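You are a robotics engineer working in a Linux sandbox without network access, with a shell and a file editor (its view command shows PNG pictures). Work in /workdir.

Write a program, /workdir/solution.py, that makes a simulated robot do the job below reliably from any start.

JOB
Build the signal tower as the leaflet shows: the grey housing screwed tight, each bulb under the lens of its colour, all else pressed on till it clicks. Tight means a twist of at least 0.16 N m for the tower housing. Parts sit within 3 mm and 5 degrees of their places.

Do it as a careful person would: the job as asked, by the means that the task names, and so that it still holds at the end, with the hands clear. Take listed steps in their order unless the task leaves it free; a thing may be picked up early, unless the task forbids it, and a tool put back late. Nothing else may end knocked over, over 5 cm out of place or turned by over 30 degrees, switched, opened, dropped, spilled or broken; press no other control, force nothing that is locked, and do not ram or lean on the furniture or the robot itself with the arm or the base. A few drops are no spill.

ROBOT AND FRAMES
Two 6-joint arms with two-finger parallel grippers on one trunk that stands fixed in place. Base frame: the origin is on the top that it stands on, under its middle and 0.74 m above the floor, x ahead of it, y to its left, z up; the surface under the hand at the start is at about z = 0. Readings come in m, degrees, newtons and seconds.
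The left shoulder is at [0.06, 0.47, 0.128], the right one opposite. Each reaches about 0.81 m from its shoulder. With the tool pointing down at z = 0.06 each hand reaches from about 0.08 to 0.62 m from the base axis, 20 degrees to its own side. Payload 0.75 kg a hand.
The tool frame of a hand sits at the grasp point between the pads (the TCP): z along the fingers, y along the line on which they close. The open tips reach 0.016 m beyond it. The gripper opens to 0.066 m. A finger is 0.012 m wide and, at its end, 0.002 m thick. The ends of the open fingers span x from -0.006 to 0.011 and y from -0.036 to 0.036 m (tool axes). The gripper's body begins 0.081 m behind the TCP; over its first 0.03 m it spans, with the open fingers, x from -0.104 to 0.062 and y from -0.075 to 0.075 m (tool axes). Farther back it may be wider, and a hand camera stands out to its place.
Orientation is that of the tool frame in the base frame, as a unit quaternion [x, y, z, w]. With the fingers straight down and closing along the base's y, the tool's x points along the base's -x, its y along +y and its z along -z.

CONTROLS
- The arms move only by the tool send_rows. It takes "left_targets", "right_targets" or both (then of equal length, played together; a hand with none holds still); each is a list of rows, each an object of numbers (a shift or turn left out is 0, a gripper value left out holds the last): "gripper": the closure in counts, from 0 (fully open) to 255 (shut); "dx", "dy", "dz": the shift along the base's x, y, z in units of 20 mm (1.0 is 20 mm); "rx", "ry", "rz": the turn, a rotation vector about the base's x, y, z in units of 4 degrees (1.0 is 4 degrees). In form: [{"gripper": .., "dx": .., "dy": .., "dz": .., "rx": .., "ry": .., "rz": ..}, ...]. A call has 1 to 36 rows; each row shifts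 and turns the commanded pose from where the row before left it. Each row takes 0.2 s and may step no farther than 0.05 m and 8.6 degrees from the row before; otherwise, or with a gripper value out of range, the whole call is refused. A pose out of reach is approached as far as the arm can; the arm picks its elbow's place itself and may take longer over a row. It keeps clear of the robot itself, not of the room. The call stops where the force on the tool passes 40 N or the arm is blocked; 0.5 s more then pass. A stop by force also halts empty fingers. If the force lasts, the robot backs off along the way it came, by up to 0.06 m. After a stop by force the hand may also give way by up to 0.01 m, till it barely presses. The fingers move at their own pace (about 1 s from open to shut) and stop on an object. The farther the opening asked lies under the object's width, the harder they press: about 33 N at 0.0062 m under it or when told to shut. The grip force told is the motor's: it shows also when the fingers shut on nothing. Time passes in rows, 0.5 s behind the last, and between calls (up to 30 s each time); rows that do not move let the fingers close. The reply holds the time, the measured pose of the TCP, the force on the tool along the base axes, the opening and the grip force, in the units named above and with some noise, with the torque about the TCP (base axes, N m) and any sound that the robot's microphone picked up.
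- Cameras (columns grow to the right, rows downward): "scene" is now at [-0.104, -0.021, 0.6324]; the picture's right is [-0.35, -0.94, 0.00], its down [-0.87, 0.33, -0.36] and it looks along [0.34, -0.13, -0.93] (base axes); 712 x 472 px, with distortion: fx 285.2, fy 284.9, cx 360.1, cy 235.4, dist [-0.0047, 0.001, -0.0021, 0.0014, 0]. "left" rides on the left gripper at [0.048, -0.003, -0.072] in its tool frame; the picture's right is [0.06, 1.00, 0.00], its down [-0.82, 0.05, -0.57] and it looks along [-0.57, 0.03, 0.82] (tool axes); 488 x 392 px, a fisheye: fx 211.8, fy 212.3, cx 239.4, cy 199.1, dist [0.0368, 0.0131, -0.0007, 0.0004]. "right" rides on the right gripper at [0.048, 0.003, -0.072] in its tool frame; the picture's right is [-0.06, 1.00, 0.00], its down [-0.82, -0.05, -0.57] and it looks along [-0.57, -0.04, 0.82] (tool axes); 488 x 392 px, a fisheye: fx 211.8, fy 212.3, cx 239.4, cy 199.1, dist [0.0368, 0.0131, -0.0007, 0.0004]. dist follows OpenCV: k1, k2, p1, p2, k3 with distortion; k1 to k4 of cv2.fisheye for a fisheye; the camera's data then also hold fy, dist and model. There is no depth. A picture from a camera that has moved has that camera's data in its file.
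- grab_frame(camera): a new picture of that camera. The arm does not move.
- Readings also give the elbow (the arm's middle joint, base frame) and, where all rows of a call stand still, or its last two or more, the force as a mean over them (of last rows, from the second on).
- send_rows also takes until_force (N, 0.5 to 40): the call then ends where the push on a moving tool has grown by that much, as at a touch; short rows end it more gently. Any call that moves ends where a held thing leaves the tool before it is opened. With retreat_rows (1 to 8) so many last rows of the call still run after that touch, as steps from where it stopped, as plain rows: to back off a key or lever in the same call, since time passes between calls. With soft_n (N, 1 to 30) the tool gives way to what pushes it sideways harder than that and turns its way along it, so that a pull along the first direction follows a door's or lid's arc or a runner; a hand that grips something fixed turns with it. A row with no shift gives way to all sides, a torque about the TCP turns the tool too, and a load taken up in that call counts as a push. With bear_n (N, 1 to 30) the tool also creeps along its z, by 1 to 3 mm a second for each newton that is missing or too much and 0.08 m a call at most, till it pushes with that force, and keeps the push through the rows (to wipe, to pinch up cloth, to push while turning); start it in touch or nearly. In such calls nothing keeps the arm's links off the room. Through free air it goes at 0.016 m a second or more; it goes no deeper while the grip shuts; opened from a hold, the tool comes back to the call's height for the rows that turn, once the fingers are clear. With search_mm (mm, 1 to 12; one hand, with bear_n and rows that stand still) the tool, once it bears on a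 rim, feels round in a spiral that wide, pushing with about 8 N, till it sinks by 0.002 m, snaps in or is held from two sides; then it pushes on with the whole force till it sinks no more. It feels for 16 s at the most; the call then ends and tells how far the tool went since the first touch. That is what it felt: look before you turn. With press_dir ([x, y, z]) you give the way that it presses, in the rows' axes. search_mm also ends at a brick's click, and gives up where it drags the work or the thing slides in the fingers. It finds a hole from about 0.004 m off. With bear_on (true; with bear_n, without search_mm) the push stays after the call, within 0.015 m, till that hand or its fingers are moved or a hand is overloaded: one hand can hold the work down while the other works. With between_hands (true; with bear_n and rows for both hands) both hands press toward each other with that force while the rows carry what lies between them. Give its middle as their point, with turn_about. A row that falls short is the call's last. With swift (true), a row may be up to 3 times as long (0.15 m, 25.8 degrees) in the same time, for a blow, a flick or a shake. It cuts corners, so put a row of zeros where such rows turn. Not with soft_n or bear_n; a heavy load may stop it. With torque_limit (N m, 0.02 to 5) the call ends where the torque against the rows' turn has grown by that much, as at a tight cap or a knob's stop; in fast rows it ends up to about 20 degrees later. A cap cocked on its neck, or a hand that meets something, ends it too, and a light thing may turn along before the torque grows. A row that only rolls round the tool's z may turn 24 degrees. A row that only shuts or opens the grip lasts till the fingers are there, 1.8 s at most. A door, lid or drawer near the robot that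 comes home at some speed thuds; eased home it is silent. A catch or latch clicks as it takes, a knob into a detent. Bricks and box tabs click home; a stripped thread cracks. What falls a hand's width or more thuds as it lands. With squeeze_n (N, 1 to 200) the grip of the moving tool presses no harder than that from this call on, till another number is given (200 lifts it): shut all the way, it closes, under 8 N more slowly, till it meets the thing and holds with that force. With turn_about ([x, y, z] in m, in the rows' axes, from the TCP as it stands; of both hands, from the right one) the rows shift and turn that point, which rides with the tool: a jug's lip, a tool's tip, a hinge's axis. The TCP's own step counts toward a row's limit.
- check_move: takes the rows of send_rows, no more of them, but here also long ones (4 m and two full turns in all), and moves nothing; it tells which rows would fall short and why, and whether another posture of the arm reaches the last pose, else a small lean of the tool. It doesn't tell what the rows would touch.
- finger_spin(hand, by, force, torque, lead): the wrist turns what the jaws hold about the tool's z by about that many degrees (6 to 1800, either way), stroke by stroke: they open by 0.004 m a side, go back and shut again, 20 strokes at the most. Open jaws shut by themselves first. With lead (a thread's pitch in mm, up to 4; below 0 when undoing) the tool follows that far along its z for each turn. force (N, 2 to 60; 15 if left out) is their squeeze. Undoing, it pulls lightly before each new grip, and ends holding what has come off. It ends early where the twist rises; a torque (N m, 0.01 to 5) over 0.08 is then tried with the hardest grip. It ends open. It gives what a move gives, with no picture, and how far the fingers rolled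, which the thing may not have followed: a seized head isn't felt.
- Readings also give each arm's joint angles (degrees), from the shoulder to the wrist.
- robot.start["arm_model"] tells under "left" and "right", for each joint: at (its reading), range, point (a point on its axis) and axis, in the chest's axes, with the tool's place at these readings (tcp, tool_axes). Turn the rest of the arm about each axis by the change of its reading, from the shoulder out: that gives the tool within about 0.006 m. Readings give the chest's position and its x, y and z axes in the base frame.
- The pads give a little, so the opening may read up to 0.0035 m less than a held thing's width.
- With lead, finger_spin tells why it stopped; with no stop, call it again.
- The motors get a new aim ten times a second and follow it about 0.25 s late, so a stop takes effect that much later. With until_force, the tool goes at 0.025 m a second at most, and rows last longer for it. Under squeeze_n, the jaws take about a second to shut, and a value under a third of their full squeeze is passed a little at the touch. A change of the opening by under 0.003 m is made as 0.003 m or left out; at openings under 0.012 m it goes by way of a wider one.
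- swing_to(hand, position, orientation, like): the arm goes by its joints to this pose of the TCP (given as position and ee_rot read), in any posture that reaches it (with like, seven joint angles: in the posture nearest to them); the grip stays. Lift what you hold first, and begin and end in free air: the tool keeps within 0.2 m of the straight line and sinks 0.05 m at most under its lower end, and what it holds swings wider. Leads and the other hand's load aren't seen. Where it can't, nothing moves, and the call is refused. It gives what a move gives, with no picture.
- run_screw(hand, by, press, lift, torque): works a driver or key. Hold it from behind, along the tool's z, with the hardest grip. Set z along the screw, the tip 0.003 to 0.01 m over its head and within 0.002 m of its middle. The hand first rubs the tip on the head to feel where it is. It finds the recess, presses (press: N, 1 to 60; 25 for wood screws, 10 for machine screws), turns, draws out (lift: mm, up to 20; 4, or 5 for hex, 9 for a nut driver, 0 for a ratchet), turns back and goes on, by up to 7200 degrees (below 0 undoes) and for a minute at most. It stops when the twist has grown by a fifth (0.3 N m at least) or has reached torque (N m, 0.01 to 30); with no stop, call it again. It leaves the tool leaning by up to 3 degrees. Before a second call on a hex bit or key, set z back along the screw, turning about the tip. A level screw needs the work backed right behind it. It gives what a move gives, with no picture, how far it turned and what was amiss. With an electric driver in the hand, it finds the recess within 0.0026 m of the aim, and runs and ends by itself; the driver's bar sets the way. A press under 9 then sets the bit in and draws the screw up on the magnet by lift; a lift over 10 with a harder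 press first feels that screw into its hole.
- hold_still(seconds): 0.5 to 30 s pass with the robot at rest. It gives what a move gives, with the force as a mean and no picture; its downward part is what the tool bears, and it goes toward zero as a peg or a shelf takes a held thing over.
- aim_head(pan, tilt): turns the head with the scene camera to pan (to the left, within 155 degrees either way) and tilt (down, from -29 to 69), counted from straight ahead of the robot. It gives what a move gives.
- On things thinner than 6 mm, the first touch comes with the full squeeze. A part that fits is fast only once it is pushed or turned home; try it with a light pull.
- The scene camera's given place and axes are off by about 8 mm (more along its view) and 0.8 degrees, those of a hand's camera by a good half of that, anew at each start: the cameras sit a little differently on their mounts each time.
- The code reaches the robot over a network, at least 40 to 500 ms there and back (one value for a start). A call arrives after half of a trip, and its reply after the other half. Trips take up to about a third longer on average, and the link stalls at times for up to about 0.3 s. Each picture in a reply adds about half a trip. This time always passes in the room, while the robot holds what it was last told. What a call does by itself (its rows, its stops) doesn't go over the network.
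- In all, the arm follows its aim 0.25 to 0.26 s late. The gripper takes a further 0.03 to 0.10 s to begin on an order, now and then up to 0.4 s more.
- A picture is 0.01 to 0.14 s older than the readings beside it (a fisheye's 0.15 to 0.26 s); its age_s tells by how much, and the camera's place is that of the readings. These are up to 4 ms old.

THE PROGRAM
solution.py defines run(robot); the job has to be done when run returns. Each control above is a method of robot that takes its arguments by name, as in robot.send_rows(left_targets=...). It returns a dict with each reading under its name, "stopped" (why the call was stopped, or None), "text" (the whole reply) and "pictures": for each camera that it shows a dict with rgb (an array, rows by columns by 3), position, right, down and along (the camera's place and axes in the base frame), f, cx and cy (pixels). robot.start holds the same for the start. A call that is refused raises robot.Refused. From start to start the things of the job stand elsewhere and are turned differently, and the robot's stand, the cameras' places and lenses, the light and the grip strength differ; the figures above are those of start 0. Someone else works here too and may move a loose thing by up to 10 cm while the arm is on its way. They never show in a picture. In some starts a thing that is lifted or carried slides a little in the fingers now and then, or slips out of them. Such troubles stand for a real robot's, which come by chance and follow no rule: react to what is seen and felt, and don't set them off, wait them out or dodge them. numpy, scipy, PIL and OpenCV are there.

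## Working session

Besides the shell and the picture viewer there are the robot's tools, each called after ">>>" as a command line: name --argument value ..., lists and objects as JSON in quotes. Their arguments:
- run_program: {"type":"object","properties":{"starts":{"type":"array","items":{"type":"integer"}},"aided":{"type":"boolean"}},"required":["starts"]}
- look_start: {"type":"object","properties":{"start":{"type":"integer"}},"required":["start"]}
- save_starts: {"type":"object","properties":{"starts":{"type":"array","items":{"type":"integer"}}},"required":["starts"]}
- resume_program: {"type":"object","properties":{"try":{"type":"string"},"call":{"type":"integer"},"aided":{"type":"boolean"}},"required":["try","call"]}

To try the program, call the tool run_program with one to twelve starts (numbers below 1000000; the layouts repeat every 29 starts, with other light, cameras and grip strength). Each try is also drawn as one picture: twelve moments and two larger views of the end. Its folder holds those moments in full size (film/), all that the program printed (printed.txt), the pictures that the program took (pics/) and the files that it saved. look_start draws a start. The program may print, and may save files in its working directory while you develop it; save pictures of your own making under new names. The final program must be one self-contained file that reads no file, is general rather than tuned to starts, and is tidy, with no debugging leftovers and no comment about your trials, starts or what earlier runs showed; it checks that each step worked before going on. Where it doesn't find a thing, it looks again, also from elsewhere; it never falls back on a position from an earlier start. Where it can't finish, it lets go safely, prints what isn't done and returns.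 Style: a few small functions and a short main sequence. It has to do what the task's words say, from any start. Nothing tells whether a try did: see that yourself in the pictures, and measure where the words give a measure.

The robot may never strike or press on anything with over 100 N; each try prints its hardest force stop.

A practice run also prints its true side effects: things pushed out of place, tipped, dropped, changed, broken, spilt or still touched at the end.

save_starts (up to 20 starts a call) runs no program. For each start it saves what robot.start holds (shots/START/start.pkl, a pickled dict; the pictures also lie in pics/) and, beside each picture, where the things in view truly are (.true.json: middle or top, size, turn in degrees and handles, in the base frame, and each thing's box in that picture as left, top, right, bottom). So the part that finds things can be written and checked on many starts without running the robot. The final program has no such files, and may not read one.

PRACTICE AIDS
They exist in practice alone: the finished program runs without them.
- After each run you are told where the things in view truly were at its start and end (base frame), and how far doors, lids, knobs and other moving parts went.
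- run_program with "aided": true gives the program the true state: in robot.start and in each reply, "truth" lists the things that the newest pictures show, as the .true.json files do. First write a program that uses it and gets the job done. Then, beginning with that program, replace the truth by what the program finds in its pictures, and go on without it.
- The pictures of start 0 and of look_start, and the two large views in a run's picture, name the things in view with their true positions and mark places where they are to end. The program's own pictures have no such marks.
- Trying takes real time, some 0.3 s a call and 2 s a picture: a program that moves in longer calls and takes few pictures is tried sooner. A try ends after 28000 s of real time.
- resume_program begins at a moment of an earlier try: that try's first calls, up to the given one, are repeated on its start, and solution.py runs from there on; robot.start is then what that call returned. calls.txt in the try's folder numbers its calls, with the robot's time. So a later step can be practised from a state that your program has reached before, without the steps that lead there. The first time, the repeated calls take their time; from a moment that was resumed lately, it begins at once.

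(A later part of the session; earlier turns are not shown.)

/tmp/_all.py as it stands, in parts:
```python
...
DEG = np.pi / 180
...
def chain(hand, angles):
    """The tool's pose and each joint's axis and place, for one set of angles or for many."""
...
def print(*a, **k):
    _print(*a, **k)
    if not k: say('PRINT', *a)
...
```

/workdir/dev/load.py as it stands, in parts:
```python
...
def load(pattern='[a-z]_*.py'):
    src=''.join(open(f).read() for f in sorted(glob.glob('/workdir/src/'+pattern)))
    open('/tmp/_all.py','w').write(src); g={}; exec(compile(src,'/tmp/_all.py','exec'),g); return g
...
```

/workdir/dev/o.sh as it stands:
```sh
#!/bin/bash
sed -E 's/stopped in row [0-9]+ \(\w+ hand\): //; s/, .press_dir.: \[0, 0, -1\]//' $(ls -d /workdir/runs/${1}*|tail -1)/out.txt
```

>>> run_program --starts '[2064,2085,2077,2079,2080,2081,2083,2084,2086,2087,2067,2068]' --aided true

```text
start 2064: the program ran to its end; ended at 555 s after 326 calls; force stops 1, the hardest at 40 N; side effects: none; picture: runs/040_start2064/film.png
truly, at the start (base frame, m): tower housing middle [0.3, -0.199, 0.023], turned -157.0 degrees; green bulb middle [0.22, 0.166, 0.008], turned -87.0 degrees; green lens middle [0.197, -0.037, 0.023], turned -10.0 degrees; yellow bulb middle [0.291, 0.186, 0.008], turned -42.0 degrees; yellow lens middle [0.381, 0.153, 0.023], turned 144.0 degrees; red bulb middle [0.206, 0.455, 0.008], turned -133.0 degrees; red lens middle [0.357, -0.01, 0.023], turned -177.0 degrees; tower buzzer middle [0.062, 0.187, 0.016], turned 82.0 degrees; tower cover middle [0.122, -0.173, 0.009], turned 3.0 degrees; signal tower leaflet middle [0.538, -0.039, 0.133], turned -87.0 degrees; bulb block middle [0.19, 0.315, 0.008],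 turned -90.0 degrees
truly, at the end (base frame, m): tower housing middle [0.17, 0.1, 0.045], turned 132.0 degrees; green lens middle [0.17, 0.1, 0.085], turned -10.0 degrees; yellow lens middle [0.17, 0.1, 0.125], turned 99.0 degrees; red lens middle [0.17, 0.1, 0.165], turned 153.0 degrees; tower buzzer middle [0.17, 0.1, 0.198], turned 96.0 degrees; tower cover middle [0.17, 0.1, 0.217], turned 3.0 degrees; bulb block middle [0.19, 0.315, 0.008], turned -90.0 degrees
The signal tower is built.

start 2085: the program ran to its end; ended at 508 s after 337 calls; force stops 1, the hardest at 40 N; side effects: none; picture: runs/040_start2085/film.png
truly, at the start (base frame, m): tower housing middle [0.173, -0.33, 0.023], turned 82.0 degrees; green bulb middle [0.073, 0.161, 0.008], turned 33.0 degrees; green lens middle [0.017, -0.109, 0.023], turned -80.0 degrees; yellow bulb middle [0.281, 0.139, 0.008], turned 14.0 degrees; yellow lens middle [0.269, 0.072, 0.023], turned 159.0 degrees; red bulb middle [0.069, 0.278, 0.008], turned 49.0 degrees; red lens middle [0.171, -0.106, 0.023], turned -125.0 degrees; tower buzzer middle [0.157, 0.009, 0.016], turned -143.0 degrees; tower cover middle [0.155, -0.246, 0.009], turned -153.0 degrees; bulb block middle [0.14, 0.315, 0.008], turned -90.0 degrees; signal tower leaflet middle [0.48, 0.106, 0.133], turned -92.0 degrees
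truly, at the end (base frame, m): tower housing middle [0.12, 0.1, 0.045], turned 74.0 degrees; green lens middle [0.12, 0.1, 0.085], turned -125.0 degrees; yellow lens middle [0.12, 0.1, 0.125], turned 144.0 degrees; red lens middle [0.12, 0.1, 0.165], turned -125.0 degrees; tower buzzer middle [0.12, 0.1, 0.198], turned -99.0 degrees; tower cover middle [0.12, 0.1, 0.217], turned 71.0 degrees; bulb block middle [0.14, 0.315, 0.008], turned -90.0 degrees; signal tower leaflet middle [0.48, 0.106, 0.133], turned -92.0 degrees
The signal tower is built.

start 2077: the program ran to its end; ended at 603 s after 346 calls; force stops 1, the hardest at 40 N; side effects: none; picture: runs/040_start2077/film.png
truly, at the start (base frame, m): tower housing middle [0.402, 0.168, 0.023], turned 178.0 degrees; green bulb middle [0.333, 0.423, 0.008], turned 58.0 degrees; green lens middle [0.155, -0.215, 0.023], turned -118.0 degrees; yellow bulb middle [0.198, 0.078, 0.008], turned 102.0 degrees; yellow lens middle [0.231, 0.229, 0.023], turned 161.0 degrees; red bulb middle [0.36, 0.332, 0.008], turned -145.0 degrees; red lens middle [0.351, -0.064, 0.023], turned 112.0 degrees; tower buzzer middle [0.277, 0.065, 0.016], turned -7.0 degrees; tower cover middle [0.359, 0.063, 0.009], turned -131.0 degrees; signal tower leaflet middle [0.561, 0.169, 0.133], turned -87.0 degrees; bulb block middle [0.24, 0.365, 0.008], turned -90.0 degrees
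truly, at the end (base frame, m): tower housing middle [0.22, 0.15, 0.045], turned 158.0 degrees; green lens middle [0.22, 0.15, 0.085], turned 59.0 degrees; yellow lens middle [0.22, 0.15, 0.125], turned 12.0 degrees; red lens middle [0.22, 0.15, 0.165], turned 111.0 degrees; tower buzzer middle [0.22, 0.15, 0.198], turned -37.0 degrees; tower cover middle [0.22, 0.15, 0.217], turned -146.0 degrees; bulb block middle [0.24, 0.365, 0.008], turned -90.0 degrees; signal tower leaflet middle [0.561, 0.169, 0.133], turned -87.0 degrees
Mishap: the red bulb is not where it was.
The signal tower is built.

start 2079: the program ran to its end; ended at 596 s after 391 calls; force stops 1, the hardest at 40 N; side effects: none; picture: runs/040_start2079/film.png
truly, at the start (base frame, m): tower housing middle [0.008, -0.224, 0.023], turned -57.0 degrees; green bulb middle [0.261, 0.115, 0.008], turned -126.0 degrees; green lens middle [0.408, -0.161, 0.023], turned 177.0 degrees; yellow bulb middle [0.126, 0.182, 0.008], turned -76.0 degrees; yellow lens middle [0.067, 0.272, 0.023], turned -174.0 degrees; red bulb middle [0.181, -0.283, 0.008], turned 47.0 degrees; red lens middle [0.383, -0.308, 0.023], turned 61.0 degrees; tower buzzer middle [0.322, 0.047, 0.016], turned 11.0 degrees; tower cover middle [0.248, -0.039, 0.009], turned 117.0 degrees; bulb block middle [0.19, 0.115, 0.008], turned -90.0 degrees; signal tower leaflet middle [0.55, -0.101, 0.133], turned -90.0 degrees
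truly, at the end (base frame, m): tower housing middle [0.17, -0.1, 0.045], turned -97.0 degrees; green lens middle [0.17, -0.1, 0.085], turned 72.0 degrees; yellow lens middle [0.17, -0.1, 0.125], turned 52.0 degrees; red bulb middle [0.17, -0.1, 0.157], turned 64.0 degrees; red lens middle [0.17, -0.1, 0.165], turned 105.0 degrees; tower buzzer middle [0.17, -0.1, 0.198], turned 26.0 degrees; tower cover middle [0.17, -0.1, 0.217], turned -93.0 degrees; bulb block middle [0.19, 0.115, 0.008], turned -90.0 degrees
Mishap: the housing is not where it was.
The signal tower is built.

start 2080: the program ran to its end; ended at 607 s after 342 calls; force stops 1, the hardest at 40 N; side effects: none; picture: runs/040_start2080/film.png
truly, at the start (base frame, m): tower housing middle [0.263, -0.124, 0.023], turned 107.0 degrees; green bulb middle [0.289, 0.229, 0.008], turned -83.0 degrees; green lens middle [0.229, -0.219, 0.023], turned -108.0 degrees; yellow bulb middle [0.406, 0.326, 0.008], turned 150.0 degrees; yellow lens middle [0.286, 0.152, 0.023], turned 128.0 degrees; red bulb middle [0.372, 0.392, 0.008], turned -74.0 degrees; red lens middle [-0.003, -0.122, 0.023], turned 95.0 degrees; tower buzzer middle [0.293, 0.055, 0.016], turned 24.0 degrees; tower cover middle [0.364, -0.272, 0.009], turned 142.0 degrees; bulb block middle [0.19, 0.215, 0.008], turned -90.0 degrees
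truly, at the end (base frame, m): tower housing middle [0.17, 0.0, 0.045], turned 124.0 degrees; green lens middle [0.17, 0.0, 0.085], turned -63.0 degrees; yellow lens middle [0.17, 0.0, 0.125], turned 113.0 degrees; red bulb middle [0.17, 0.0, 0.159], turned 76.0 degrees; red lens middle [0.17, 0.0, 0.165], turned 66.0 degrees; tower buzzer middle [0.17, 0.0, 0.198], turned 39.0 degrees; tower cover middle [0.17, 0.0, 0.217], turned -172.0 degrees; bulb block middle [0.19, 0.215, 0.008], turned -90.0 degrees
The signal tower is built.

start 2081: the program ran to its end; ended at 538 s after 347 calls; force stops 2, the hardest at 40 N; side effects: none; picture: runs/040_start2081/film.png
truly, at the start (base frame, m): tower housing middle [0.097, -0.085, 0.023], turned 85.0 degrees; green bulb middle [0.287, 0.251, 0.008], turned 8.0 degrees; green lens middle [0.237, -0.143, 0.023], turned -31.0 degrees; yellow bulb middle [0.265, 0.182, 0.008], turned -59.0 degrees; yellow lens middle [0.28, 0.409, 0.023], turned 126.0 degrees; red bulb middle [0.168, 0.243, 0.008], turned 62.0 degrees; red lens middle [0.352, -0.004, 0.023], turned 10.0 degrees; tower buzzer middle [0.255, 0.074, 0.016], turned -90.0 degrees; tower cover middle [0.237, -0.023, 0.009], turned 133.0 degrees; signal tower leaflet middle [0.503, 0.134, 0.133], turned -90.0 degrees; bulb block middle [0.19, 0.365, 0.008], turned -90.0 degrees
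truly, at the end (base frame, m): tower housing middle [0.17, 0.15, 0.045], turned 104.0 degrees; green lens middle [0.17, 0.15, 0.085], turned -45.0 degrees; yellow lens middle [0.17, 0.15, 0.125], turned 96.0 degrees; red lens middle [0.17, 0.15, 0.165], turned -21.0 degrees; tower buzzer middle [0.17, 0.15, 0.198], turned -105.0 degrees; tower cover middle [0.17, 0.15, 0.217], turned 134.0 degrees; bulb block middle [0.19, 0.365, 0.008], turned -90.0 degrees; signal tower leaflet middle [0.503, 0.134, 0.133], turned -90.0 degrees
The signal tower is built.

start 2083: the program ran to its end; ended at 590 s after 344 calls; force stops 1, the hardest at 40 N; side effects: none; picture: runs/040_start2083/film.png
truly, at the start (base frame, m): tower housing middle [0.382, -0.13, 0.023], turned -151.0 degrees; green bulb middle [0.199, 0.361, 0.008], turned 98.0 degrees; green lens middle [0.212, -0.213, 0.023], turned -176.0 degrees; yellow bulb middle [0.455, 0.098, 0.008], turned -19.0 degrees; yellow lens middle [0.282, 0.188, 0.023], turned 83.0 degrees; red bulb middle [0.41, 0.191, 0.008], turned 179.0 degrees; red lens middle [0.383, 0.108, 0.023], turned -154.0 degrees; tower buzzer middle [0.435, 0.307, 0.016], turned -49.0 degrees; tower cover middle [0.413, 0.022, 0.009], turned -94.0 degrees; bulb block middle [0.29, 0.315, 0.008], turned -90.0 degrees; signal tower leaflet middle [0.632, 0.064, 0.133], turned -90.0 degrees
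truly, at the end (base frame, m): tower housing middle [0.27, 0.1, 0.045], turned -104.0 degrees; green lens middle [0.27, 0.1, 0.085], turned 33.0 degrees; yellow lens middle [0.27, 0.1, 0.125], turned 82.0 degrees; red lens middle [0.27, 0.1, 0.165], turned 179.0 degrees; tower buzzer middle [0.27, 0.1, 0.198], turned -35.0 degrees; tower cover middle [0.27, 0.1, 0.217], turned -64.0 degrees; bulb block middle [0.29, 0.315, 0.008], turned -90.0 degrees
The signal tower is built.

start 2084: the program ran to its end; ended at 595 s after 343 calls; force stops 1, the hardest at 42 N; side effects: none; picture: runs/040_start2084/film.png
truly, at the start (base frame, m): tower housing middle [0.308, -0.066, 0.023], turned 74.0 degrees; green bulb middle [0.256, 0.298, 0.008], turned 94.0 degrees; green lens middle [0.285, 0.013, 0.023], turned -7.0 degrees; yellow bulb middle [0.319, 0.306, 0.008], turned -7.0 degrees; yellow lens middle [0.297, 0.502, 0.023], turned 70.0 degrees; red bulb middle [0.225, 0.199, 0.008], turned -135.0 degrees; red lens middle [0.304, 0.118, 0.023], turned 131.0 degrees; tower buzzer middle [0.327, 0.377, 0.016], turned -172.0 degrees; tower cover middle [0.124, -0.191, 0.009], turned 64.0 degrees; signal tower leaflet middle [0.507, 0.02, 0.133], turned -87.0 degrees; bulb block middle [0.19, 0.315, 0.008], turned -90.0 degrees
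truly, at the end (base frame, m): tower housing middle [0.17, 0.1, 0.045], turned 59.0 degrees; green lens middle [0.17, 0.1, 0.085], turned -22.0 degrees; yellow lens middle [0.17, 0.1, 0.125], turned -17.0 degrees; red lens middle [0.17, 0.1, 0.165], turned 96.0 degrees; tower buzzer middle [0.17, 0.1, 0.198], turned 135.0 degrees; tower cover middle [0.17, 0.1, 0.217], turned 47.0 degrees; bulb block middle [0.19, 0.315, 0.008], turned -90.0 degrees
Mishap: the green bulb is not where it was.
The signal tower is built.

start 2086: the program ran to its end; ended at 635 s after 312 calls; force stops 2, the hardest at 41 N; side effects: none; picture: runs/040_start2086/film.png
truly, at the start (base frame, m): tower housing middle [0.124, -0.137, 0.023], turned 34.0 degrees; green bulb middle [0.192, 0.427, 0.008], turned -134.0 degrees; green lens middle [0.281, -0.121, 0.023], turned 31.0 degrees; yellow bulb middle [0.086, 0.138, 0.008], turned -143.0 degrees; yellow lens middle [0.244, 0.234, 0.023], turned -139.0 degrees; red bulb middle [0.278, -0.047, 0.008], turned 131.0 degrees; red lens middle [0.245, 0.093, 0.023], turned -166.0 degrees; tower buzzer middle [0.245, 0.332, 0.016], turned 148.0 degrees; tower cover middle [0.311, -0.212, 0.009], turned 152.0 degrees; signal tower leaflet middle [0.488, -0.017, 0.133], turned -86.0 degrees; bulb block middle [0.14, 0.265, 0.008], turned -90.0 degrees
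truly, at the end (base frame, m): tower housing middle [0.12, 0.05, 0.045], turned 2.0 degrees; green lens middle [0.12, 0.05, 0.085], turned 61.0 degrees; yellow lens middle [0.12, 0.05, 0.125], turned -169.0 degrees; red lens middle [0.12, 0.05, 0.165], turned 179.0 degrees; tower buzzer middle [0.12, 0.05, 0.198], turned -167.0 degrees; tower cover middle [0.12, 0.05, 0.217], turned 2.0 degrees; bulb block middle [0.14, 0.265, 0.008], turned -90.0 degrees
The signal tower is built.

start 2087: the program ran to its end; ended at 645 s after 393 calls; force stops 1, the hardest at 40 N; side effects: none; picture: runs/040_start2087/film.png
truly, at the start (base frame, m): tower housing middle [0.337, -0.076, 0.023], turned -151.0 degrees; green bulb middle [0.453, 0.192, 0.008], turned 14.0 degrees; green lens middle [0.18, -0.236, 0.023], turned 54.0 degrees; yellow bulb middle [0.244, 0.184, 0.008], turned 84.0 degrees; yellow lens middle [0.203, 0.404, 0.023], turned 114.0 degrees; red bulb middle [0.445, 0.068, 0.008], turned -159.0 degrees; red lens middle [0.112, 0.079, 0.023], turned -147.0 degrees; tower buzzer middle [0.471, 0.327, 0.016], turned 91.0 degrees; tower cover middle [0.352, -0.206, 0.009], turned 45.0 degrees; bulb block middle [0.29, 0.315, 0.008], turned -90.0 degrees; signal tower leaflet middle [0.614, 0.065, 0.133], turned -85.0 degrees
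truly, at the end (base frame, m): tower housing middle [0.27, 0.1, 0.045], turned -93.0 degrees; green lens middle [0.27, 0.1, 0.085], turned -141.0 degrees; yellow lens middle [0.27, 0.1, 0.125], turned -6.0 degrees; red lens middle [0.27, 0.1, 0.165], turned -117.0 degrees; tower buzzer middle [0.27, 0.1, 0.198], turned 45.0 degrees; tower cover middle [0.27, 0.1, 0.217], turned 165.0 degrees; bulb block middle [0.29, 0.315, 0.008], turned -90.0 degrees
Mishap: the yellow bulb is not where it was.
Mishap: the red bulb is not where it was.
The signal tower is built.

start 2067: the program ran to its end; ended at 663 s after 350 calls; force stops 0; side effects: none; picture: runs/040_start2067/film.png
truly, at the start (base frame, m): tower housing middle [0.145, -0.189, 0.023], turned 109.0 degrees; green bulb middle [0.089, 0.022, 0.008], turned -150.0 degrees; green lens middle [0.188, -0.108, 0.023], turned 11.0 degrees; yellow bulb middle [0.034, -0.109, 0.008], turned -146.0 degrees; yellow lens middle [0.047, 0.331, 0.023], turned 167.0 degrees; red bulb middle [0.156, -0.035, 0.008], turned -138.0 degrees; red lens middle [0.267, -0.175, 0.023], turned 173.0 degrees; tower buzzer middle [0.332, 0.23, 0.016], turned -92.0 degrees; tower cover middle [0.158, 0.033, 0.009], turned -35.0 degrees; signal tower leaflet middle [0.431, -0.061, 0.133], turned -91.0 degrees; bulb block middle [0.09, 0.165, 0.008], turned -90.0 degrees
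truly, at the end (base frame, m): tower housing middle [0.07, -0.05, 0.045], turned 18.0 degrees; green lens middle [0.072, -0.065, 0.087], turned -60.0 degrees; yellow lens middle [0.074, -0.082, 0.124], turned -71.0 degrees; red lens middle [0.076, -0.098, 0.16], turned -128.0 degrees; tower buzzer middle [0.077, -0.112, 0.19], turned -108.0 degrees; tower cover middle [0.158, 0.033, 0.009], turned -35.0 degrees; bulb block middle [0.09, 0.165, 0.008], turned -90.0 degrees
Mishap: the left arm fell short.
Mishap: the left arm fell short.
Mishap: the left arm fell short.
Mishap: the left arm fell short.
Mishap: the left arm fell short.
Mishap: the left arm fell short.
Mishap: the left arm fell short.
Mishap: the left arm fell short.
Mishap: the left arm fell short.
Mishap: the left arm fell short.
Mishap: the left arm fell short.
Mishap: the left arm fell short.
Mishap: the left arm fell short.
Not finished: the cover could not be fitted. Parts still to be fitted: cover.

start 2068: the program ran to its end; ended at 562 s after 314 calls; force stops 1, the hardest at 40 N; side effects: none; picture: runs/040_start2068/film.png
truly, at the start (base frame, m): tower housing middle [0.322, -0.135, 0.023], turned 154.0 degrees; green bulb middle [0.251, 0.055, 0.008], turned -19.0 degrees; green lens middle [0.122, -0.094, 0.023], turned 90.0 degrees; yellow bulb middle [0.106, 0.152, 0.008], turned 115.0 degrees; yellow lens middle [0.345, 0.213, 0.023], turned 85.0 degrees; red bulb middle [0.146, -0.022, 0.008], turned -132.0 degrees; red lens middle [0.212, -0.147, 0.023], turned -109.0 degrees; tower buzzer middle [0.326, 0.006, 0.016], turned 99.0 degrees; tower cover middle [0.361, -0.253, 0.009], turned -19.0 degrees; signal tower leaflet middle [0.548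, -0.001, 0.133], turned -95.0 degrees; bulb block middle [0.24, 0.165, 0.008], turned -90.0 degrees
truly, at the end (base frame, m): tower housing middle [0.22, -0.05, 0.045], turned 178.0 degrees; green lens middle [0.22, -0.05, 0.085], turned 90.0 degrees; yellow lens middle [0.22, -0.05, 0.125], turned -95.0 degrees; red bulb middle [0.22, -0.05, 0.157], turned 61.0 degrees; red lens middle [0.22, -0.05, 0.165], turned -169.0 degrees; tower buzzer middle [0.22, -0.05, 0.198], turned -159.0 degrees; tower cover middle [0.22, -0.05, 0.217], turned 11.0 degrees; bulb block middle [0.24, 0.165, 0.008], turned -90.0 degrees
The signal tower is built.
```

```bash
cd /workdir; dev/o.sh 040_start2067 | awk '/PLAN buzzer/{c=1} c' | cut -c1-200 | head -64
```

```text
PLAN buzzer at [339.1 230.4   0. ] left -30 cost 0.8 None 0.1s
  #283 t559 r 20r follow<go  F [ 0.8  0.7 -1.8] Tz 0.03 w 65.8 
      miss [-0.8  0.4 -1.2] dq [ 15 -12  32  -6 -12  -4] q [  0 -25 110   0  95   0] sync 
  #284 t564 l 17r follow<go  F [-4.7  2.  -3.4] Tz 0.18 w 65.8 
      miss [-1.   1.5  0.3] dq [  6 -35  30  21  -4 -17] q [-26  -1 122 -36  51  85] sync 
  #285 LOOK left 0.1s buz:0.83[ 4.8 -1.9 -0.8]tilt 0.0/0.0 fin:0.85
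  #286 t567 l 7r follow<move  F [ 0.1  1.2 -0.6] Tz -0.04 w 65.8 
      miss [ 1.8 -1.4  0.2] dq [  3  40 -54 -10  28   4] q [-27   4 126 -41  43  93] sync 
  #287 LOOK left 0.0s buz:0.85[ 4.8 -2.  -0.8]tilt 0.0/0.0 fin:0.93
  #288 t569 l 6r follow<move  F [-1.2  0.7 -0.9] Tz 0.01 w 65.8 
      miss [-0.3  0.5 -0.4] dq [  1  -2  11   3  -9 -12] q [-27   8 128 -46  39  99] sync 
  #289 LOOK left 0.0s buz:0.86[ 4.9 -1.9 -0.8]tilt 0.0/0.0 fin:0.98
  #290 t572 l 1r grip<carry_out  F [-4.2  1.2 -0.1] Tz 0.15 w 48.6 
  #291 t574 l 8r follow<move  F [ 2.6 -0.8 -2. ] Tz 0.09 w 48.6 
      miss [ 2.8 -0.4  0.9] dq [  5  20 -47  22  -5   0] q [-27  -1 122 -35  50  85] sync 
  #292 LOOK left 0.4s buz:0.92[ 4.  -1.4  0.6]tilt 0.4/0.0 cov:0.89 | held buz [ 3.   0.1 10.4] sl -29.8 y -0.0 slip 0.8
  #293 t581 l 24r follow<go  F [-0.9  8.6 -6.1] Tz 0.03 w 48.6 
      miss [0.8 1.8 0.5] dq [  9 -26  24   6  22   5] q [-86  18  64 -10  70  20] sync 
  #294 t583 l 6r follow<move  F [-1.4  7.2 -6.2] Tz 0.05 w 48.6 
      miss [-0.8  0.8 -3.3] dq [  7   7  44 -46  -7  55] q [-86  17  70 -10  65  21] sync 
  #295 LOOK left 0.5s rl:0.79[ 0.2  3.2 -0.8]tilt 0.2/0.0 yl:0.73 buz:0.92[-0.7  2.3 -1.1]tilt 0.4/1.0 | held buz [ 3.   0.2 10.3] sl -29.7 y -0.0 slip 0.1
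  #296 t586 l 6r follow<move  F [ 0.3 -1.9 -1.8] Tz 0.01 w 48.6 
      miss [-0.6 -1.1 -1.8] dq [-10  33 -17   6   3  -4] q [-85  12  78 -11  63  23] sync 
  #297 t588 l 4r follow<move  F [ 1.5 -4.7  2.4] Tz -0.09 w 48.6 
      miss [0.4 0.7 2.1] dq [ -3 -31  11  24  -7 -19] q [-85  11  82 -12  58  24] sync 
  #298 LOOK left 0.5s rl:0.71[ 0.2  3.1 -0.4]tilt 0.1/0.0 yl:0.77 gl:0.77 buz:0.87[-0.1  3.  -0.2]tilt 1.3/1.0 hou:0.72 bas:0.76 | held buz [ 3.2  0.2 10.2] sl -29.5 y -0.1 slip 0.1
  #299 t591 l 3r nudge<line_up  F [-1.1 -0.4  0.8] Tz -0.09 w 48.4 
      nudge miss was [0.6 0.2] dq [-10  -9  16 -21   1  30]
  #300 t592 l 3r nudge<line_up  F [ 1.1 -1.7  0.2] Tz -0.06 w 48.4 
      nudge miss was [-1.   0.9] dq [ 14   3  -9  11  -8 -38]
  #301 t594 l 3r nudge<line_up  F [-0.7  0.  -0.8] Tz -0.06 w 48.4 
      nudge miss was [0.7 0.3] dq [-16   0   2 -11  -9  14]
  #302 t596 l 3r nudge<line_up  F [-0.5  2.3 -2.1] Tz -0.01 w 48.4 
      nudge miss was [-1.1 -0.1] dq [15  2 -9 -6 10 15]
      nudge miss was [ 0.1 -0.1] dq none
== checkpoint buzzer over call 302 t 596 real 1437
  #303 t597 l 4r press<line_up  F [-1.   8.7  1.2] Tz -0.02 w 48.4 
      at [ 0.2 -1.   1.7] tilt [-0.   0.1] press 0 dq [ -3 146  -3   6 -15  -4]
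  #304 t599 l 2r press<snaps_in  F [ 0.   1.7 10.3] Tz 0.07 w 48.4 
      at [ 0.4 -1.1  1.5] tilt [-0.   0.1] press 8 dq [ 3  3  0 -2 -2  4]
  #305 t600 l 2r press<snaps_in  F [ 1.1 -4.5 19.9] Tz 0.09 w 48.4 
      at [ 0.5 -1.1  1.3] tilt [-0.1  0.2] press 14 dq [ -2  -5  13   5 -18   0]
  #306 t601 l 2r press<snaps_in  F [-0.1 -6.  26.6] Tz 0.09 w 48.4 
      at [ 0.3 -0.9  1.3] tilt [-0.2  0.1] press 20 dq [ -8  -1   0  18   4 -24]
  #307 t602 l 2r press<snaps_in  F [  1.9 -15.4  36.5] Tz 0.06 w 48.4  heard: snap
      at [ 0.5 -0.2  0. ] tilt [-0.2 -0. ] press 26 dq [ 4 -1 19 -2  1 24]
  #308 t604 l 2r press<snaps_in  F [ 0.   5.5 -6.8] Tz -0.10 w 48.6  heard: pop
      at [  0.1 -11.1  16.8] tilt [-0.1  3. ] press 5 dq [ -12  -12 -200  -20 -100  -35]
  #309 t606 l 1r grip<carry_out  F [ 0.   0.3 -3.7] Tz -0.06 w 65.6 
  #310 t607 l 4r follow<move  F [ 0.4 -1.7 -2.9] Tz -0.04 w 65.6 
      miss [ -0.6 -11.3  37. ] dq [  -2 -135 -286  -77 -193    5] q [-85  12  81 -12  56  23] sync 
  #311 t610 l 6r follow<move  F [ 0.3 -0.1 -4.7] Tz 0.00 w 65.6 
      miss [ 0.3 -6.8 25.9] dq [  -2 -150 -112  -33 -213   -6] q [-85  12  81 -12  56  23] sync 
  #312 t612 l 6r follow<move  F [ 0.3  4.2 -4. ] Tz -0.05 w 65.6 
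      miss [ 0.1 -3.1 25.6] dq [   2 -153 -149  -17  -50   20] q [-85  12  81 -12  56  23] sync 
  #313 t614 l 6r follow<move  F [-0.8  4.2 -4.3] Tz -0.05 w 65.6 
      miss [-0.1 -3.9 24.3] dq [  -6 -145 -131   -7  -90    1] q [-85  12  81 -12  56  23] sync 
  #314 t616 l 1r grip<carry_out  F [-0.1  1.4 -2.6] Tz -0.06 w 0.0 
  #315 t617 l 2r press<snaps_in  F [-0.3  0.   2.3] Tz 0.03 w 0.0 
      at [  0.4 -15.   41.2] tilt [-0.5  6.3] press 8 dq [ 5 -2 36  5 55  5]
  #316 t618 l 2r press<snaps_in  F [0.2 0.2 3.3] Tz 0.04 w 0.0 
      at [  0.5 -10.7  32. ] tilt [-0.5  5. ] press 14 dq [  0   6 116  18  14  -5]
  #317 t620 l 2r press<snaps_in  F [-1.2  7.9 -4.9] Tz -0.07 w 0.0 
      at [  0.5 -12.2  33.7] tilt [-0.5  5.3] press 5 dq [  2   9 -33 -12  -6  12]
```

```bash
cd /workdir && dev/o.sh 040_start2080 | awk '/PLAN red bulb/{c=1} /PLAN buzzer/{c=0} c' | grep -vE "^ +miss" | cut -c1-210 | tail -62
```

```text
  #233 t426 l 1r grip<carry_out  F [ 1.3 -1.1  0. ] Tz 0.17 w 14.8 
  #234 t428 l 8r follow<move  F [ 0.4 -1.  -0.3] Tz 0.08 w 14.8 
  #235 LOOK left 0.3s rb:0.90[ 1.5 -1.4  0.3]tilt 89.7/90.0 | held rb [ 3.1 -0.1 10.5] sl -51.8 y 0.1 slip 0.2
  #236 t436 l 30r follow<go  F [-0.1  0.1 -1.5] Tz 0.10 w 14.8 
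  #237 t437 l 4r follow<move  F [-0.4  0.1 -1.9] Tz 0.07 w 14.8 
  #238 LOOK left 0.4s yl:0.95[-0.9  0.2 -0.2]tilt 0.1/0.0 rl:0.91 rb:0.98[-0.6 -0.4 -0.3]tilt 0.2/0.0 | held rb [ 3.1 -0.  10.6] sl -51.5 y 0.3 slip 0.1
  #239 t440 l 4r follow<move  F [0.4 0.6 0. ] Tz 0.03 w 14.8 
  #240 t441 l 4r follow<move  F [ 2.  -3.4  0.7] Tz 0.10 w 14.8 
  #241 LOOK left 0.4s yl:0.85[-0.9  0.2 -0.2]tilt 0.1/0.0 gl:0.98 rl:0.91 rb:0.95[-0.7 -0.4  0.4]tilt 1.0/1.0 | held rb [ 3.2 -0.  10.6] sl -51.1 y 0.3 slip 0.2
  #242 t443 l 3r nudge<line_up  F [ 0.  -2.1 -1.7] Tz 0.14 w 14.8 
      nudge miss was [ 2.4 -0.9] dq [-10  -8   8  17  52 -39]
      nudge miss was [-0.3  0.3] dq none
== checkpoint red bulb over call 242 t 443 real 981
  #243 t445 l 4r press<line_up  F [-0.1  1.9  5.3] Tz -0.04 w 14.8 
      at [-1.  -0.5  5.9] tilt [0.6 0.3] press 0 dq [   8   95   12 -106    9  126]
  #244 t446 l 2r press<snaps_in  F [ 0.4 -1.6  8.1] Tz 0.10 w 14.8  heard: pop
      at [-0.6  0.5  1.6] tilt [ 0.7 -0.2] press 8 dq [ 6 36 13 23  2 -9]
  #245 t447 l 2r press<snaps_in  F [ 0.7 -5.9 14.2] Tz 0.19 w 14.8  heard: snap
      at [-0.5  0.5  1.4] tilt [ 0.6 -0.2] press 14 dq [  1   1   6 -16  -5  35]
  #246 t448 l 2r press<snaps_in  F [-1.2  0.1  4.1] Tz 0.19 w 14.8 
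      at [-0.4  0.5  1.6] tilt [ 0.6 -0.3] press 5 dq [ -4   1 -15  46   5 -56]
  #247 t450 l 1r grip<carry_out  F [-0.1 -0.1 -0.1] Tz 0.00 w 29.5 
  #248 t452 l 7r follow<move  F [ 2.7 -4.7  1.3] Tz -0.17 w 29.5 
  #249 LOOK left 0.1s yl:0.92 rl:0.90 rb:0.85[-1.1 -0.1 -0. ]tilt 0.2/0.0
== checkpoint red lens call 249 t 452 real 1010
  #250 LOOK scene 0.3s yl:1.00 gl:0.78 rb:1.00[-1.1 -0.1 -0. ]tilt 0.2/0.0 hou:0.87 bas:0.97 cov:1.00
PLAN red lens at [  -4.4 -120.9    0. ] right -15 cost 0.3 None 0.1s
  #251 t458 l 21r follow<go  F [ 4.2 -0.3  2.3] Tz 0.04 w 29.5 
  #252 t463 r 21r follow<go  F [ 0.2 -1.2  0.8] Tz -0.03 w 65.5 
  #253 LOOK right 0.1s rl:0.79[-1.5  0.7 -0.4]tilt 0.0/0.0 bas:0.85
  #254 t466 r 7r follow<move  F [-1.4  4.1  0.2] Tz 0.01 w 65.5 
  #255 LOOK right 0.1s rl:0.72[-1.3  1.  -0.4]tilt 0.0/0.0 bas:0.82
  #256 t468 r 6r follow<move  F [-0.9  2.3  1.2] Tz 0.01 w 65.5 
  #257 LOOK right 0.1s rl:0.70[-1.4  1.  -0.4]tilt 0.0/0.0
  #258 t471 r 1r grip<carry_out  F [-1.1  1.3  2.7] Tz -0.03 w 48.6 
  #259 t473 r 8r follow<move  F [ 0.7 -2.6 -4.5] Tz 0.02 w 48.6 
  #260 LOOK right 0.7s rl:0.99[-1.4  0.3  0. ]tilt 0.5/1.0 bas:0.84 | held rl [ 3.1 -0.  10.8] sl -15.0 y -0.0 slip 0.6
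  #261 t478 r 17r follow<go  F [ -2.9 -13.5  -9. ] Tz -0.01 w 48.6 
  #262 t480 r 6r follow<move  F [1.5 9.2 4.8] Tz 0.06 w 48.6 
  #263 LOOK right 0.8s rl:0.99[-1.  -0.4  0.8]tilt 0.2/0.0 yl:0.96 rb:0.95[-1.2  0.2  0.3]tilt 0.6/0.0 buz:1.00 | held rl [ 3.2  0.  10.7] sl -14.9 y -0.0 slip 0.1
  #264 t483 r 6r follow<move  F [-1.2 -6.  -4.3] Tz 0.00 w 48.6 
  #265 t485 r 6r follow<move  F [1.  4.5 1.5] Tz -0.04 w 48.6 
  #266 LOOK right 0.8s rl:0.99[-1.8 -0.  -0. ]tilt 0.9/1.0 yl:0.90 gl:0.87 hou:0.64 bas:0.86 buz:1.00 | held rl [ 3.2  0.  10.6] sl -14.9 y -0.0 slip 0.1
  #267 t488 r 3r nudge<line_up  F [ 0.7 -0.9 -2.3] Tz -0.01 w 48.6 
      nudge miss was [-1.8  0.8] dq [-18  -6   6  -4 -11  -8]
      nudge miss was [-0.2  0.6] dq none
== checkpoint red lens over call 267 t 488 real 1096
  #268 t490 r 4r press<line_up  F [-1.5 -7.1  3.8] Tz -0.01 w 48.6 
      at [-0.1  0.9  2. ] tilt [0.2 0.1] press 0 dq [ -3 121 -10   7   4  -4]
  #269 t491 r 2r press<snaps_in  F [-0.5 -3.   9. ] Tz -0.01 w 48.6 
      at [-0.2  0.6  1.9] tilt [0.  0.3] press 8 dq [ 13   0   2 -29   6  10]
  #270 t492 r 2r press<snaps_in  F [ 0.1 -0.6 15.8] Tz 0.00 w 48.6 
      at [-0.4  0.4  1.8] tilt [0.2 0.4] press 14 dq [ -6   9 -15  17  23 -10]
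  #271 t493 r 2r press<snaps_in  F [ 2.6  9.9 22.9] Tz -0.04 w 48.6  heard: snap
      at [-0.6  0.2  1. ] tilt [0.2 0.4] press 20 dq [  2  -3  20  -1 -17   3]
  #272 t494 r 2r press<snaps_in  F [-0.7 -7.1  5.9] Tz 0.01 w 48.6 
      at [-0.4  0.2  0.8] tilt [0.  0.4] press 5 dq [  6   0   5 -19  -6  10]
  #273 t496 r 1r grip<carry_out  F [1.4 5.2 3.2] Tz 0.02 w 65.5 
  #274 t498 r 7r follow<move  F [-1.5 -7.6 -5.1] Tz -0.01 w 65.5 
  #275 LOOK right 0.2s rl:0.95[-1.4 -0.1 -0.1]tilt 0.3/0.0 yl:0.81 gl:0.90 hou:0.65 bas:0.86 buz:0.97
== checkpoint buzzer call 275 t 498 real 1133
  #276 LOOK scene 0.2s rl:0.97[-1.4 -0.2  0. ]tilt 0.3/0.0 yl:0.98 gl:0.86 hou:0.94 bas:0.95 buz:1.00 cov:0.94
```

View /workdir/runs/040_start2067/film.png

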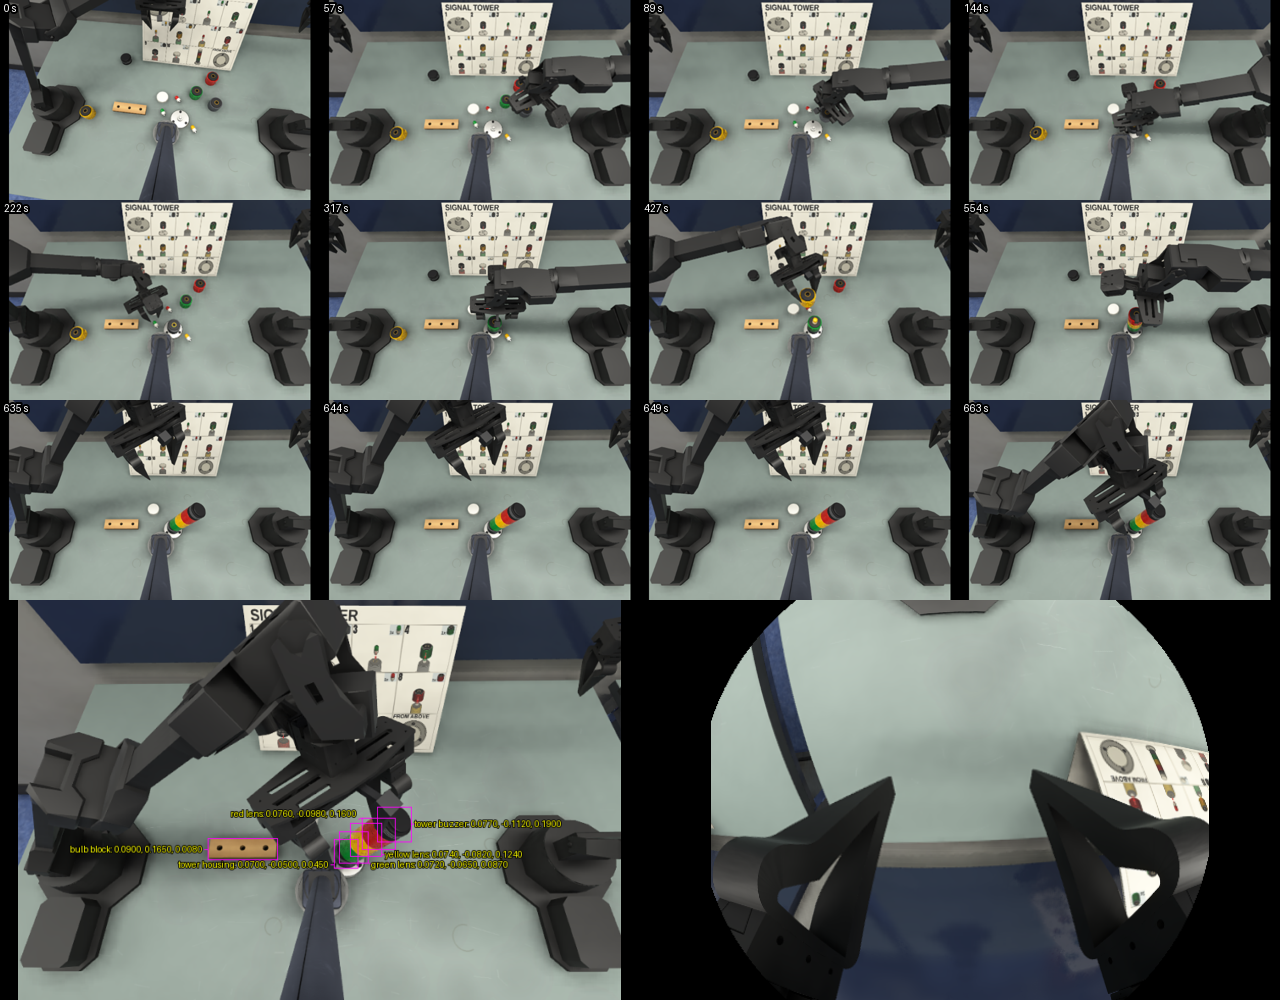

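```bash
cd /workdir && dev/o.sh 040_start2067 | awk '/#317 /{c=1} c' | cut -c1-170 | head -24; ls runs/040_start2067 | grep -v -E "^look_|^ck_"; sed -n '300,312p' runs/040_start2067/calls.txt | cut -c1-400; cat runs/0{39,40}*/out.txt | grep -o "heard.*" | sort | uniq -c
```

```text
  #317 t620 l 2r press<snaps_in  F [-1.2  7.9 -4.9] Tz -0.07 w 0.0 
      at [  0.5 -12.2  33.7] tilt [-0.5  5.3] press 5 dq [  2   9 -33 -12  -6  12]
  #318 t622 l 1r grip<carry_out  F [-0.4  4.9 -2.7] Tz -0.06 w 65.6 
  #319 t624 l 7r follow<move  F [ 0.9  0.1 -0.9] Tz -0.06 w 65.6 
      miss [ 0.6 -9.1 26.4] dq [  -3   65 -461    7   18  -19] q [-85  12  67 -10  68  21] sync [-0.1 -0.4  0.8 -0.1 -0.   0. ]
  #320 LOOK left 0.1s fin:0.83
  #321 t628 l 8r follow<go  F [-0.1 -3.9  4.2] Tz 0.03 w 65.6 
      miss [-0.4 -6.3 42.3] dq [-125  -55 -519  288  -20 -122] q [-88  -5  84  -1  66   2] sync [-0.3 -0.3  0.9 -0.1 -0.   0.1]
  #322 LOOK left 0.1s fin:0.61
  #323 t633 l 23r follow<go  F [-2.1  5.5 -3.2] Tz 0.07 w 65.6 
      miss [-10.3 -11.4  36.4] dq [ -454  1706 -3845   492  2332   183] q [ -72   15   57  -22   96 -122] sync 
PRINT Mishap: the left arm fell short.
== checkpoint cover call 323 t 633 real 1529
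  #324 LOOK scene 0.1s hou:0.68 bas:0.93 cov:1.00
PLAN cover at [159.6  34.6   0. ] right -15 cost 0.4 None 0.1s
  #325 t635 l 23r follow<go  F [-0.2  5.2 -1.9] Tz 0.04 w 65.6 
      miss [-164.7 -467.1  105. ] dq [ -7606   5660  -9205  -1764   2482 -11977] q [  0 -25 110   0  95   0] sync 
PRINT Mishap: the left arm fell short.
  #326 LOOK scene 0.1s hou:0.68 bas:0.94 cov:1.00[ 1.6  1.6 -0.7]tilt 0.0/0.0
PLAN cover at [159.6  34.6   0. ] right 15 cost 0.5 None 0.1s
  #327 t637 l 31r follow<go  F [-0.6  3.9 -0.5] Tz 0.02 w 65.6 
      miss [-164.6 -467.   105. ] dq [ -7608   5662  -9211  -1756   2485 -11980] q [  0 -25 110   0  95   0] sync 
PRINT Mishap: the left arm fell short.
  #328 LOOK scene 0.1s hou:0.69 bas:0.93 cov:1.00[ 1.6  1.6 -0.7]tilt 0.0/0.0
calls.txt
film
film.png
moves.pkl
out.txt
pics
printed.txt
solution.py
300 592.4 s send_rows
301 594.0 s send_rows
302 595.6 s send_rows
303 597.3 s send_rows
304 598.6 s send_rows
305 599.9 s send_rows
306 601.2 s send_rows
307 602.5 s send_rows
308 604.4 s send_rows
309 605.7 s send_rows
310 607.4 s send_rows
311 609.5 s send_rows
312 611.6 s send_rows
     12 heard: pop
      3 heard: pop, pop
    180 heard: snap
     17 heard: snap, pop
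      2 heard: snap, pop, pop
      4 heard: snap, snap
      1 heard: snap, snap, pop, pop
```

```bash
cd /workdir && python3 - <<'E'
import pickle,numpy as np,glob,sys
sys.path.insert(0,'dev'); from load import *
g=load('[a-f]_*.py'); globals().update(g)
np.set_printoptions(precision=2,suppress=True,linewidth=200)
M=pickle.load(open('runs/040_start2067/moves.pkl','rb'))
for m in M:
    if 296<=m['n']<=324: print(m['n'],m['who'][:6],'q',m['q']/DEG,'cmd-q',(m['cmd']-m['q'])/DEG,'F',m['F'],'cmdp',chain('left',m['cmd'])[0].p*1e3)
for r in sorted(glob.glob('runs/0[34][90]_*')):
    best={}
    for f in sorted(glob.glob(r+'/look_*.pkl')):
        t=pickle.load(open(f,'rb'))['truth']
        for c,z in(('green',77),('yellow',117),('red',157)):
            b=t.get(c+' bulb')
            if b and abs(b['centre'][2]*1e3-z)<4 and b.get('tilt',0)<5: best[c]=round(b['centre'][2]*1e3,1)
    print(r[5:],best)
E
```

```text
296 follow q [-82.5   11.96  77.89 -15.32  65.7   24.29] cmd-q [-0.09 -1.51 -0.56 -0.1  -0.01 -0.2 ] F [ 0.3 -1.9 -1.8] cmdp [ 76.72 -34.32 251.45]
297 follow q [-82.41  10.71  82.8  -15.69  60.89  25.24] cmd-q [-0.11 -1.03 -0.76 -0.3   0.08 -0.03] F [ 1.5 -4.7  2.4] cmdp [ 77.44 -33.4  233.71]
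299 nudge q [-82.52  10.61  82.96 -15.89  60.9   25.53] cmd-q [-0.1  -0.94 -0.92 -0.1   0.07 -0.34] F [-1.1 -0.4  0.8] cmdp [ 76.67 -33.44 233.75]
300 nudge q [-82.37  10.64  82.87 -15.79  60.83  25.15] cmd-q [-0.17 -0.96 -0.84 -0.22 -0.12  0.05] F [ 1.1 -1.7  0.2] cmdp [ 77.52 -34.28 234.19]
301 nudge q [-82.54  10.64  82.89 -15.9   60.74  25.29] cmd-q [-0.05 -0.96 -0.86 -0.13 -0.03 -0.09] F [-0.7  0.  -0.8] cmdp [ 77.05 -34.3  234.19]
302 nudge q [-82.39  10.66  82.8  -15.96  60.84  25.44] cmd-q [-0.13 -0.97 -0.78 -0.08 -0.13 -0.23] F [-0.5  2.3 -2.1] cmdp [ 77.62 -34.31 234.21]
303 press q [-82.41  12.12  82.77 -15.89  60.69  25.39] cmd-q [-0.11  0.07 -0.75 -0.14  0.02 -0.18] F [-1.   8.7  1.2] cmdp [ 78.16 -38.4  212.22]
304 press q [-82.39  12.15  82.77 -15.9   60.67  25.42] cmd-q [-0.13  0.78  0.01  0.17  0.57 -0.23] F [ 0.   1.7 10.3] cmdp [ 78.36 -34.98 199.65]
305 press q [-82.4   12.09  82.9  -15.85  60.49  25.43] cmd-q [-0.12  1.53  0.46  0.36  1.14 -0.24] F [ 1.1 -4.5 19.9] cmdp [ 78.57 -32.31 189.09]
306 press q [-82.48  12.08  82.9  -15.67  60.54  25.19] cmd-q [-0.03  2.16  1.05  0.43  1.49 -0.02] F [-0.1 -6.  26.6] cmdp [ 78.82 -29.32 179.31]
307 press q [-82.44  12.07  83.09 -15.69  60.55  25.43] cmd-q [-0.06  2.82  1.45  0.71  1.86 -0.28] F [  1.9 -15.4  36.5] cmdp [ 79.1  -26.13 169.28]
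308 press q [-82.57  11.96  81.07 -15.91  59.55  25.08] cmd-q [0.06 0.59 1.49 0.2  1.46 0.07] F [ 0.   5.5 -6.8] cmdp [ 78.79 -35.98 204.7 ]
309 grip q [-82.53  11.97  80.67 -16.45  59.59  25.41] cmd-q [ 0.03  0.58  1.89  0.74  1.42 -0.26] F [ 0.   0.3 -3.7] cmdp [ 78.79 -35.98 204.7 ]
310 follow q [-82.6   10.63  78.19 -16.72  57.64  25.15] cmd-q [-0.09  0.13  2.18  0.63  1.87 -0.2 ] F [ 0.4 -1.7 -2.9] cmdp [ 77.99 -44.99 238.07]
311 follow q [-82.59  10.47  79.93 -16.28  57.43  25.04] cmd-q [-0.09  0.29  1.59  0.58  2.1  -0.11] F [ 0.3 -0.1 -4.7] cmdp [ 78.59 -41.24 229.69]
312 follow q [-82.55  10.44  79.57 -16.11  59.06  25.29] cmd-q [-0.13  1.1   1.96  0.59  1.29 -0.37] F [ 0.3  4.2 -4. ] cmdp [ 78.58 -40.01 221.37]
313 follow q [-82.63  10.52  79.75 -16.01  58.66  25.11] cmd-q [-0.06  1.08  1.78  0.58  1.69 -0.2 ] F [-0.8  4.2 -4.3] cmdp [ 78.84 -40.07 220.76]
314 grip q [-82.64  10.46  79.4  -16.01  58.55  25.25] cmd-q [-0.05  1.13  2.12  0.59  1.79 -0.34] F [-0.1  1.4 -2.6] cmdp [ 78.86 -40.12 220.87]
315 press q [-82.59  10.44  79.76 -15.96  59.1   25.3 ] cmd-q [-0.08  2.53  2.59  0.87  1.88 -0.41] F [-0.3  0.   2.3] cmdp [ 79.31 -37.15 201.92]
316 press q [-82.59  10.49  80.92 -15.76  59.23  25.25] cmd-q [-0.07  3.13  2.06  0.96  2.21 -0.39] F [0.2 0.2 3.3] cmdp [ 79.68 -34.05 191.18]
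317 press q [-82.58  10.58  80.59 -15.88  59.17  25.37] cmd-q [-0.08  2.07  1.53  0.8   1.55 -0.52] F [-1.2  7.9 -4.9] cmdp [ 79.77 -38.33 206.58]
318 grip q [-82.6   10.56  80.44 -15.79  59.02  25.08] cmd-q [-0.05  2.1   1.68  0.71  1.7  -0.23] F [-0.4  4.9 -2.7] cmdp [ 79.77 -38.33 206.58]
319 follow q [-82.69  12.39  62.64 -14.53  70.99  22.32] cmd-q [-0.08 -1.02  5.11  0.47  0.6   0.01] F [ 0.9  0.1 -0.9] cmdp [ 78.4  -41.13 298.03]
321 follow q [-86.82  -5.99  79.52  -2.75  68.67   2.53] cmd-q [ 1.13  0.19  5.66 -2.33  0.98  1.08] F [-0.1 -3.9  4.2] cmdp [ 75.57  42.95 317.1 ]
323 follow q [ -73.65   33.57   14.17  -22.14  124.93 -118.88] cmd-q [  5.03 -19.38  42.88  -5.37 -24.41  -0.82] F [-2.1  5.5 -3.2] cmdp [134.88  29.66 323.71]
030_start43 {'yellow': 117.0, 'red': 157.0}
039_start2030 {'green': 77.0, 'yellow': 117.0, 'red': 157.0}
039_start2035 {}
039_start2036 {'green': 77.0, 'yellow': 117.0, 'red': 157.0}
039_start2037 {'green': 77.0, 'yellow': 117.0, 'red': 157.0}
039_start2040 {'green': 77.0, 'yellow': 117.0, 'red': 157.0}
039_start2041 {'green': 77.0, 'yellow': 117.0, 'red': 157.0}
039_start2042 {'green': 77.0, 'yellow': 117.0, 'red': 157.0}
039_start2043 {'green': 77.0, 'yellow': 117.0, 'red': 157.0}
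039_start2044 {'green': 77.0, 'yellow': 117.0, 'red': 157.0}
039_start2047 {'green': 77.0, 'yellow': 117.0, 'red': 157.0}
039_start2049 {'green': 77.0, 'yellow': 117.0, 'red': 157.0}
039_start2056 {}
040_start2064 {'green': 77.0, 'yellow': 117.0, 'red': 157.0}
040_start2067 {'green': 77.0, 'yellow': 117.0, 'red': 157.0}
040_start2068 {'green': 77.0, 'yellow': 117.0, 'red': 157.0}
040_start2077 {'green': 77.0, 'yellow': 117.0, 'red': 157.0}
040_start2079 {'green': 77.0, 'yellow': 117.0, 'red': 157.0}
040_start2080 {'green': 77.0, 'yellow': 117.0, 'red': 159.0}
040_start2081 {'green': 77.0, 'yellow': 117.0, 'red': 157.0}
040_start2083 {'green': 77.0, 'yellow': 117.0, 'red': 157.0}
040_start2084 {'green': 77.0, 'yellow': 117.0, 'red': 157.0}
040_start2085 {'green': 77.0, 'yellow': 117.0, 'red': 157.0}
040_start2086 {'green': 77.0, 'yellow': 117.0, 'red': 157.0}
040_start2087 {'green': 77.0, 'yellow': 117.0, 'red': 157.0}
```

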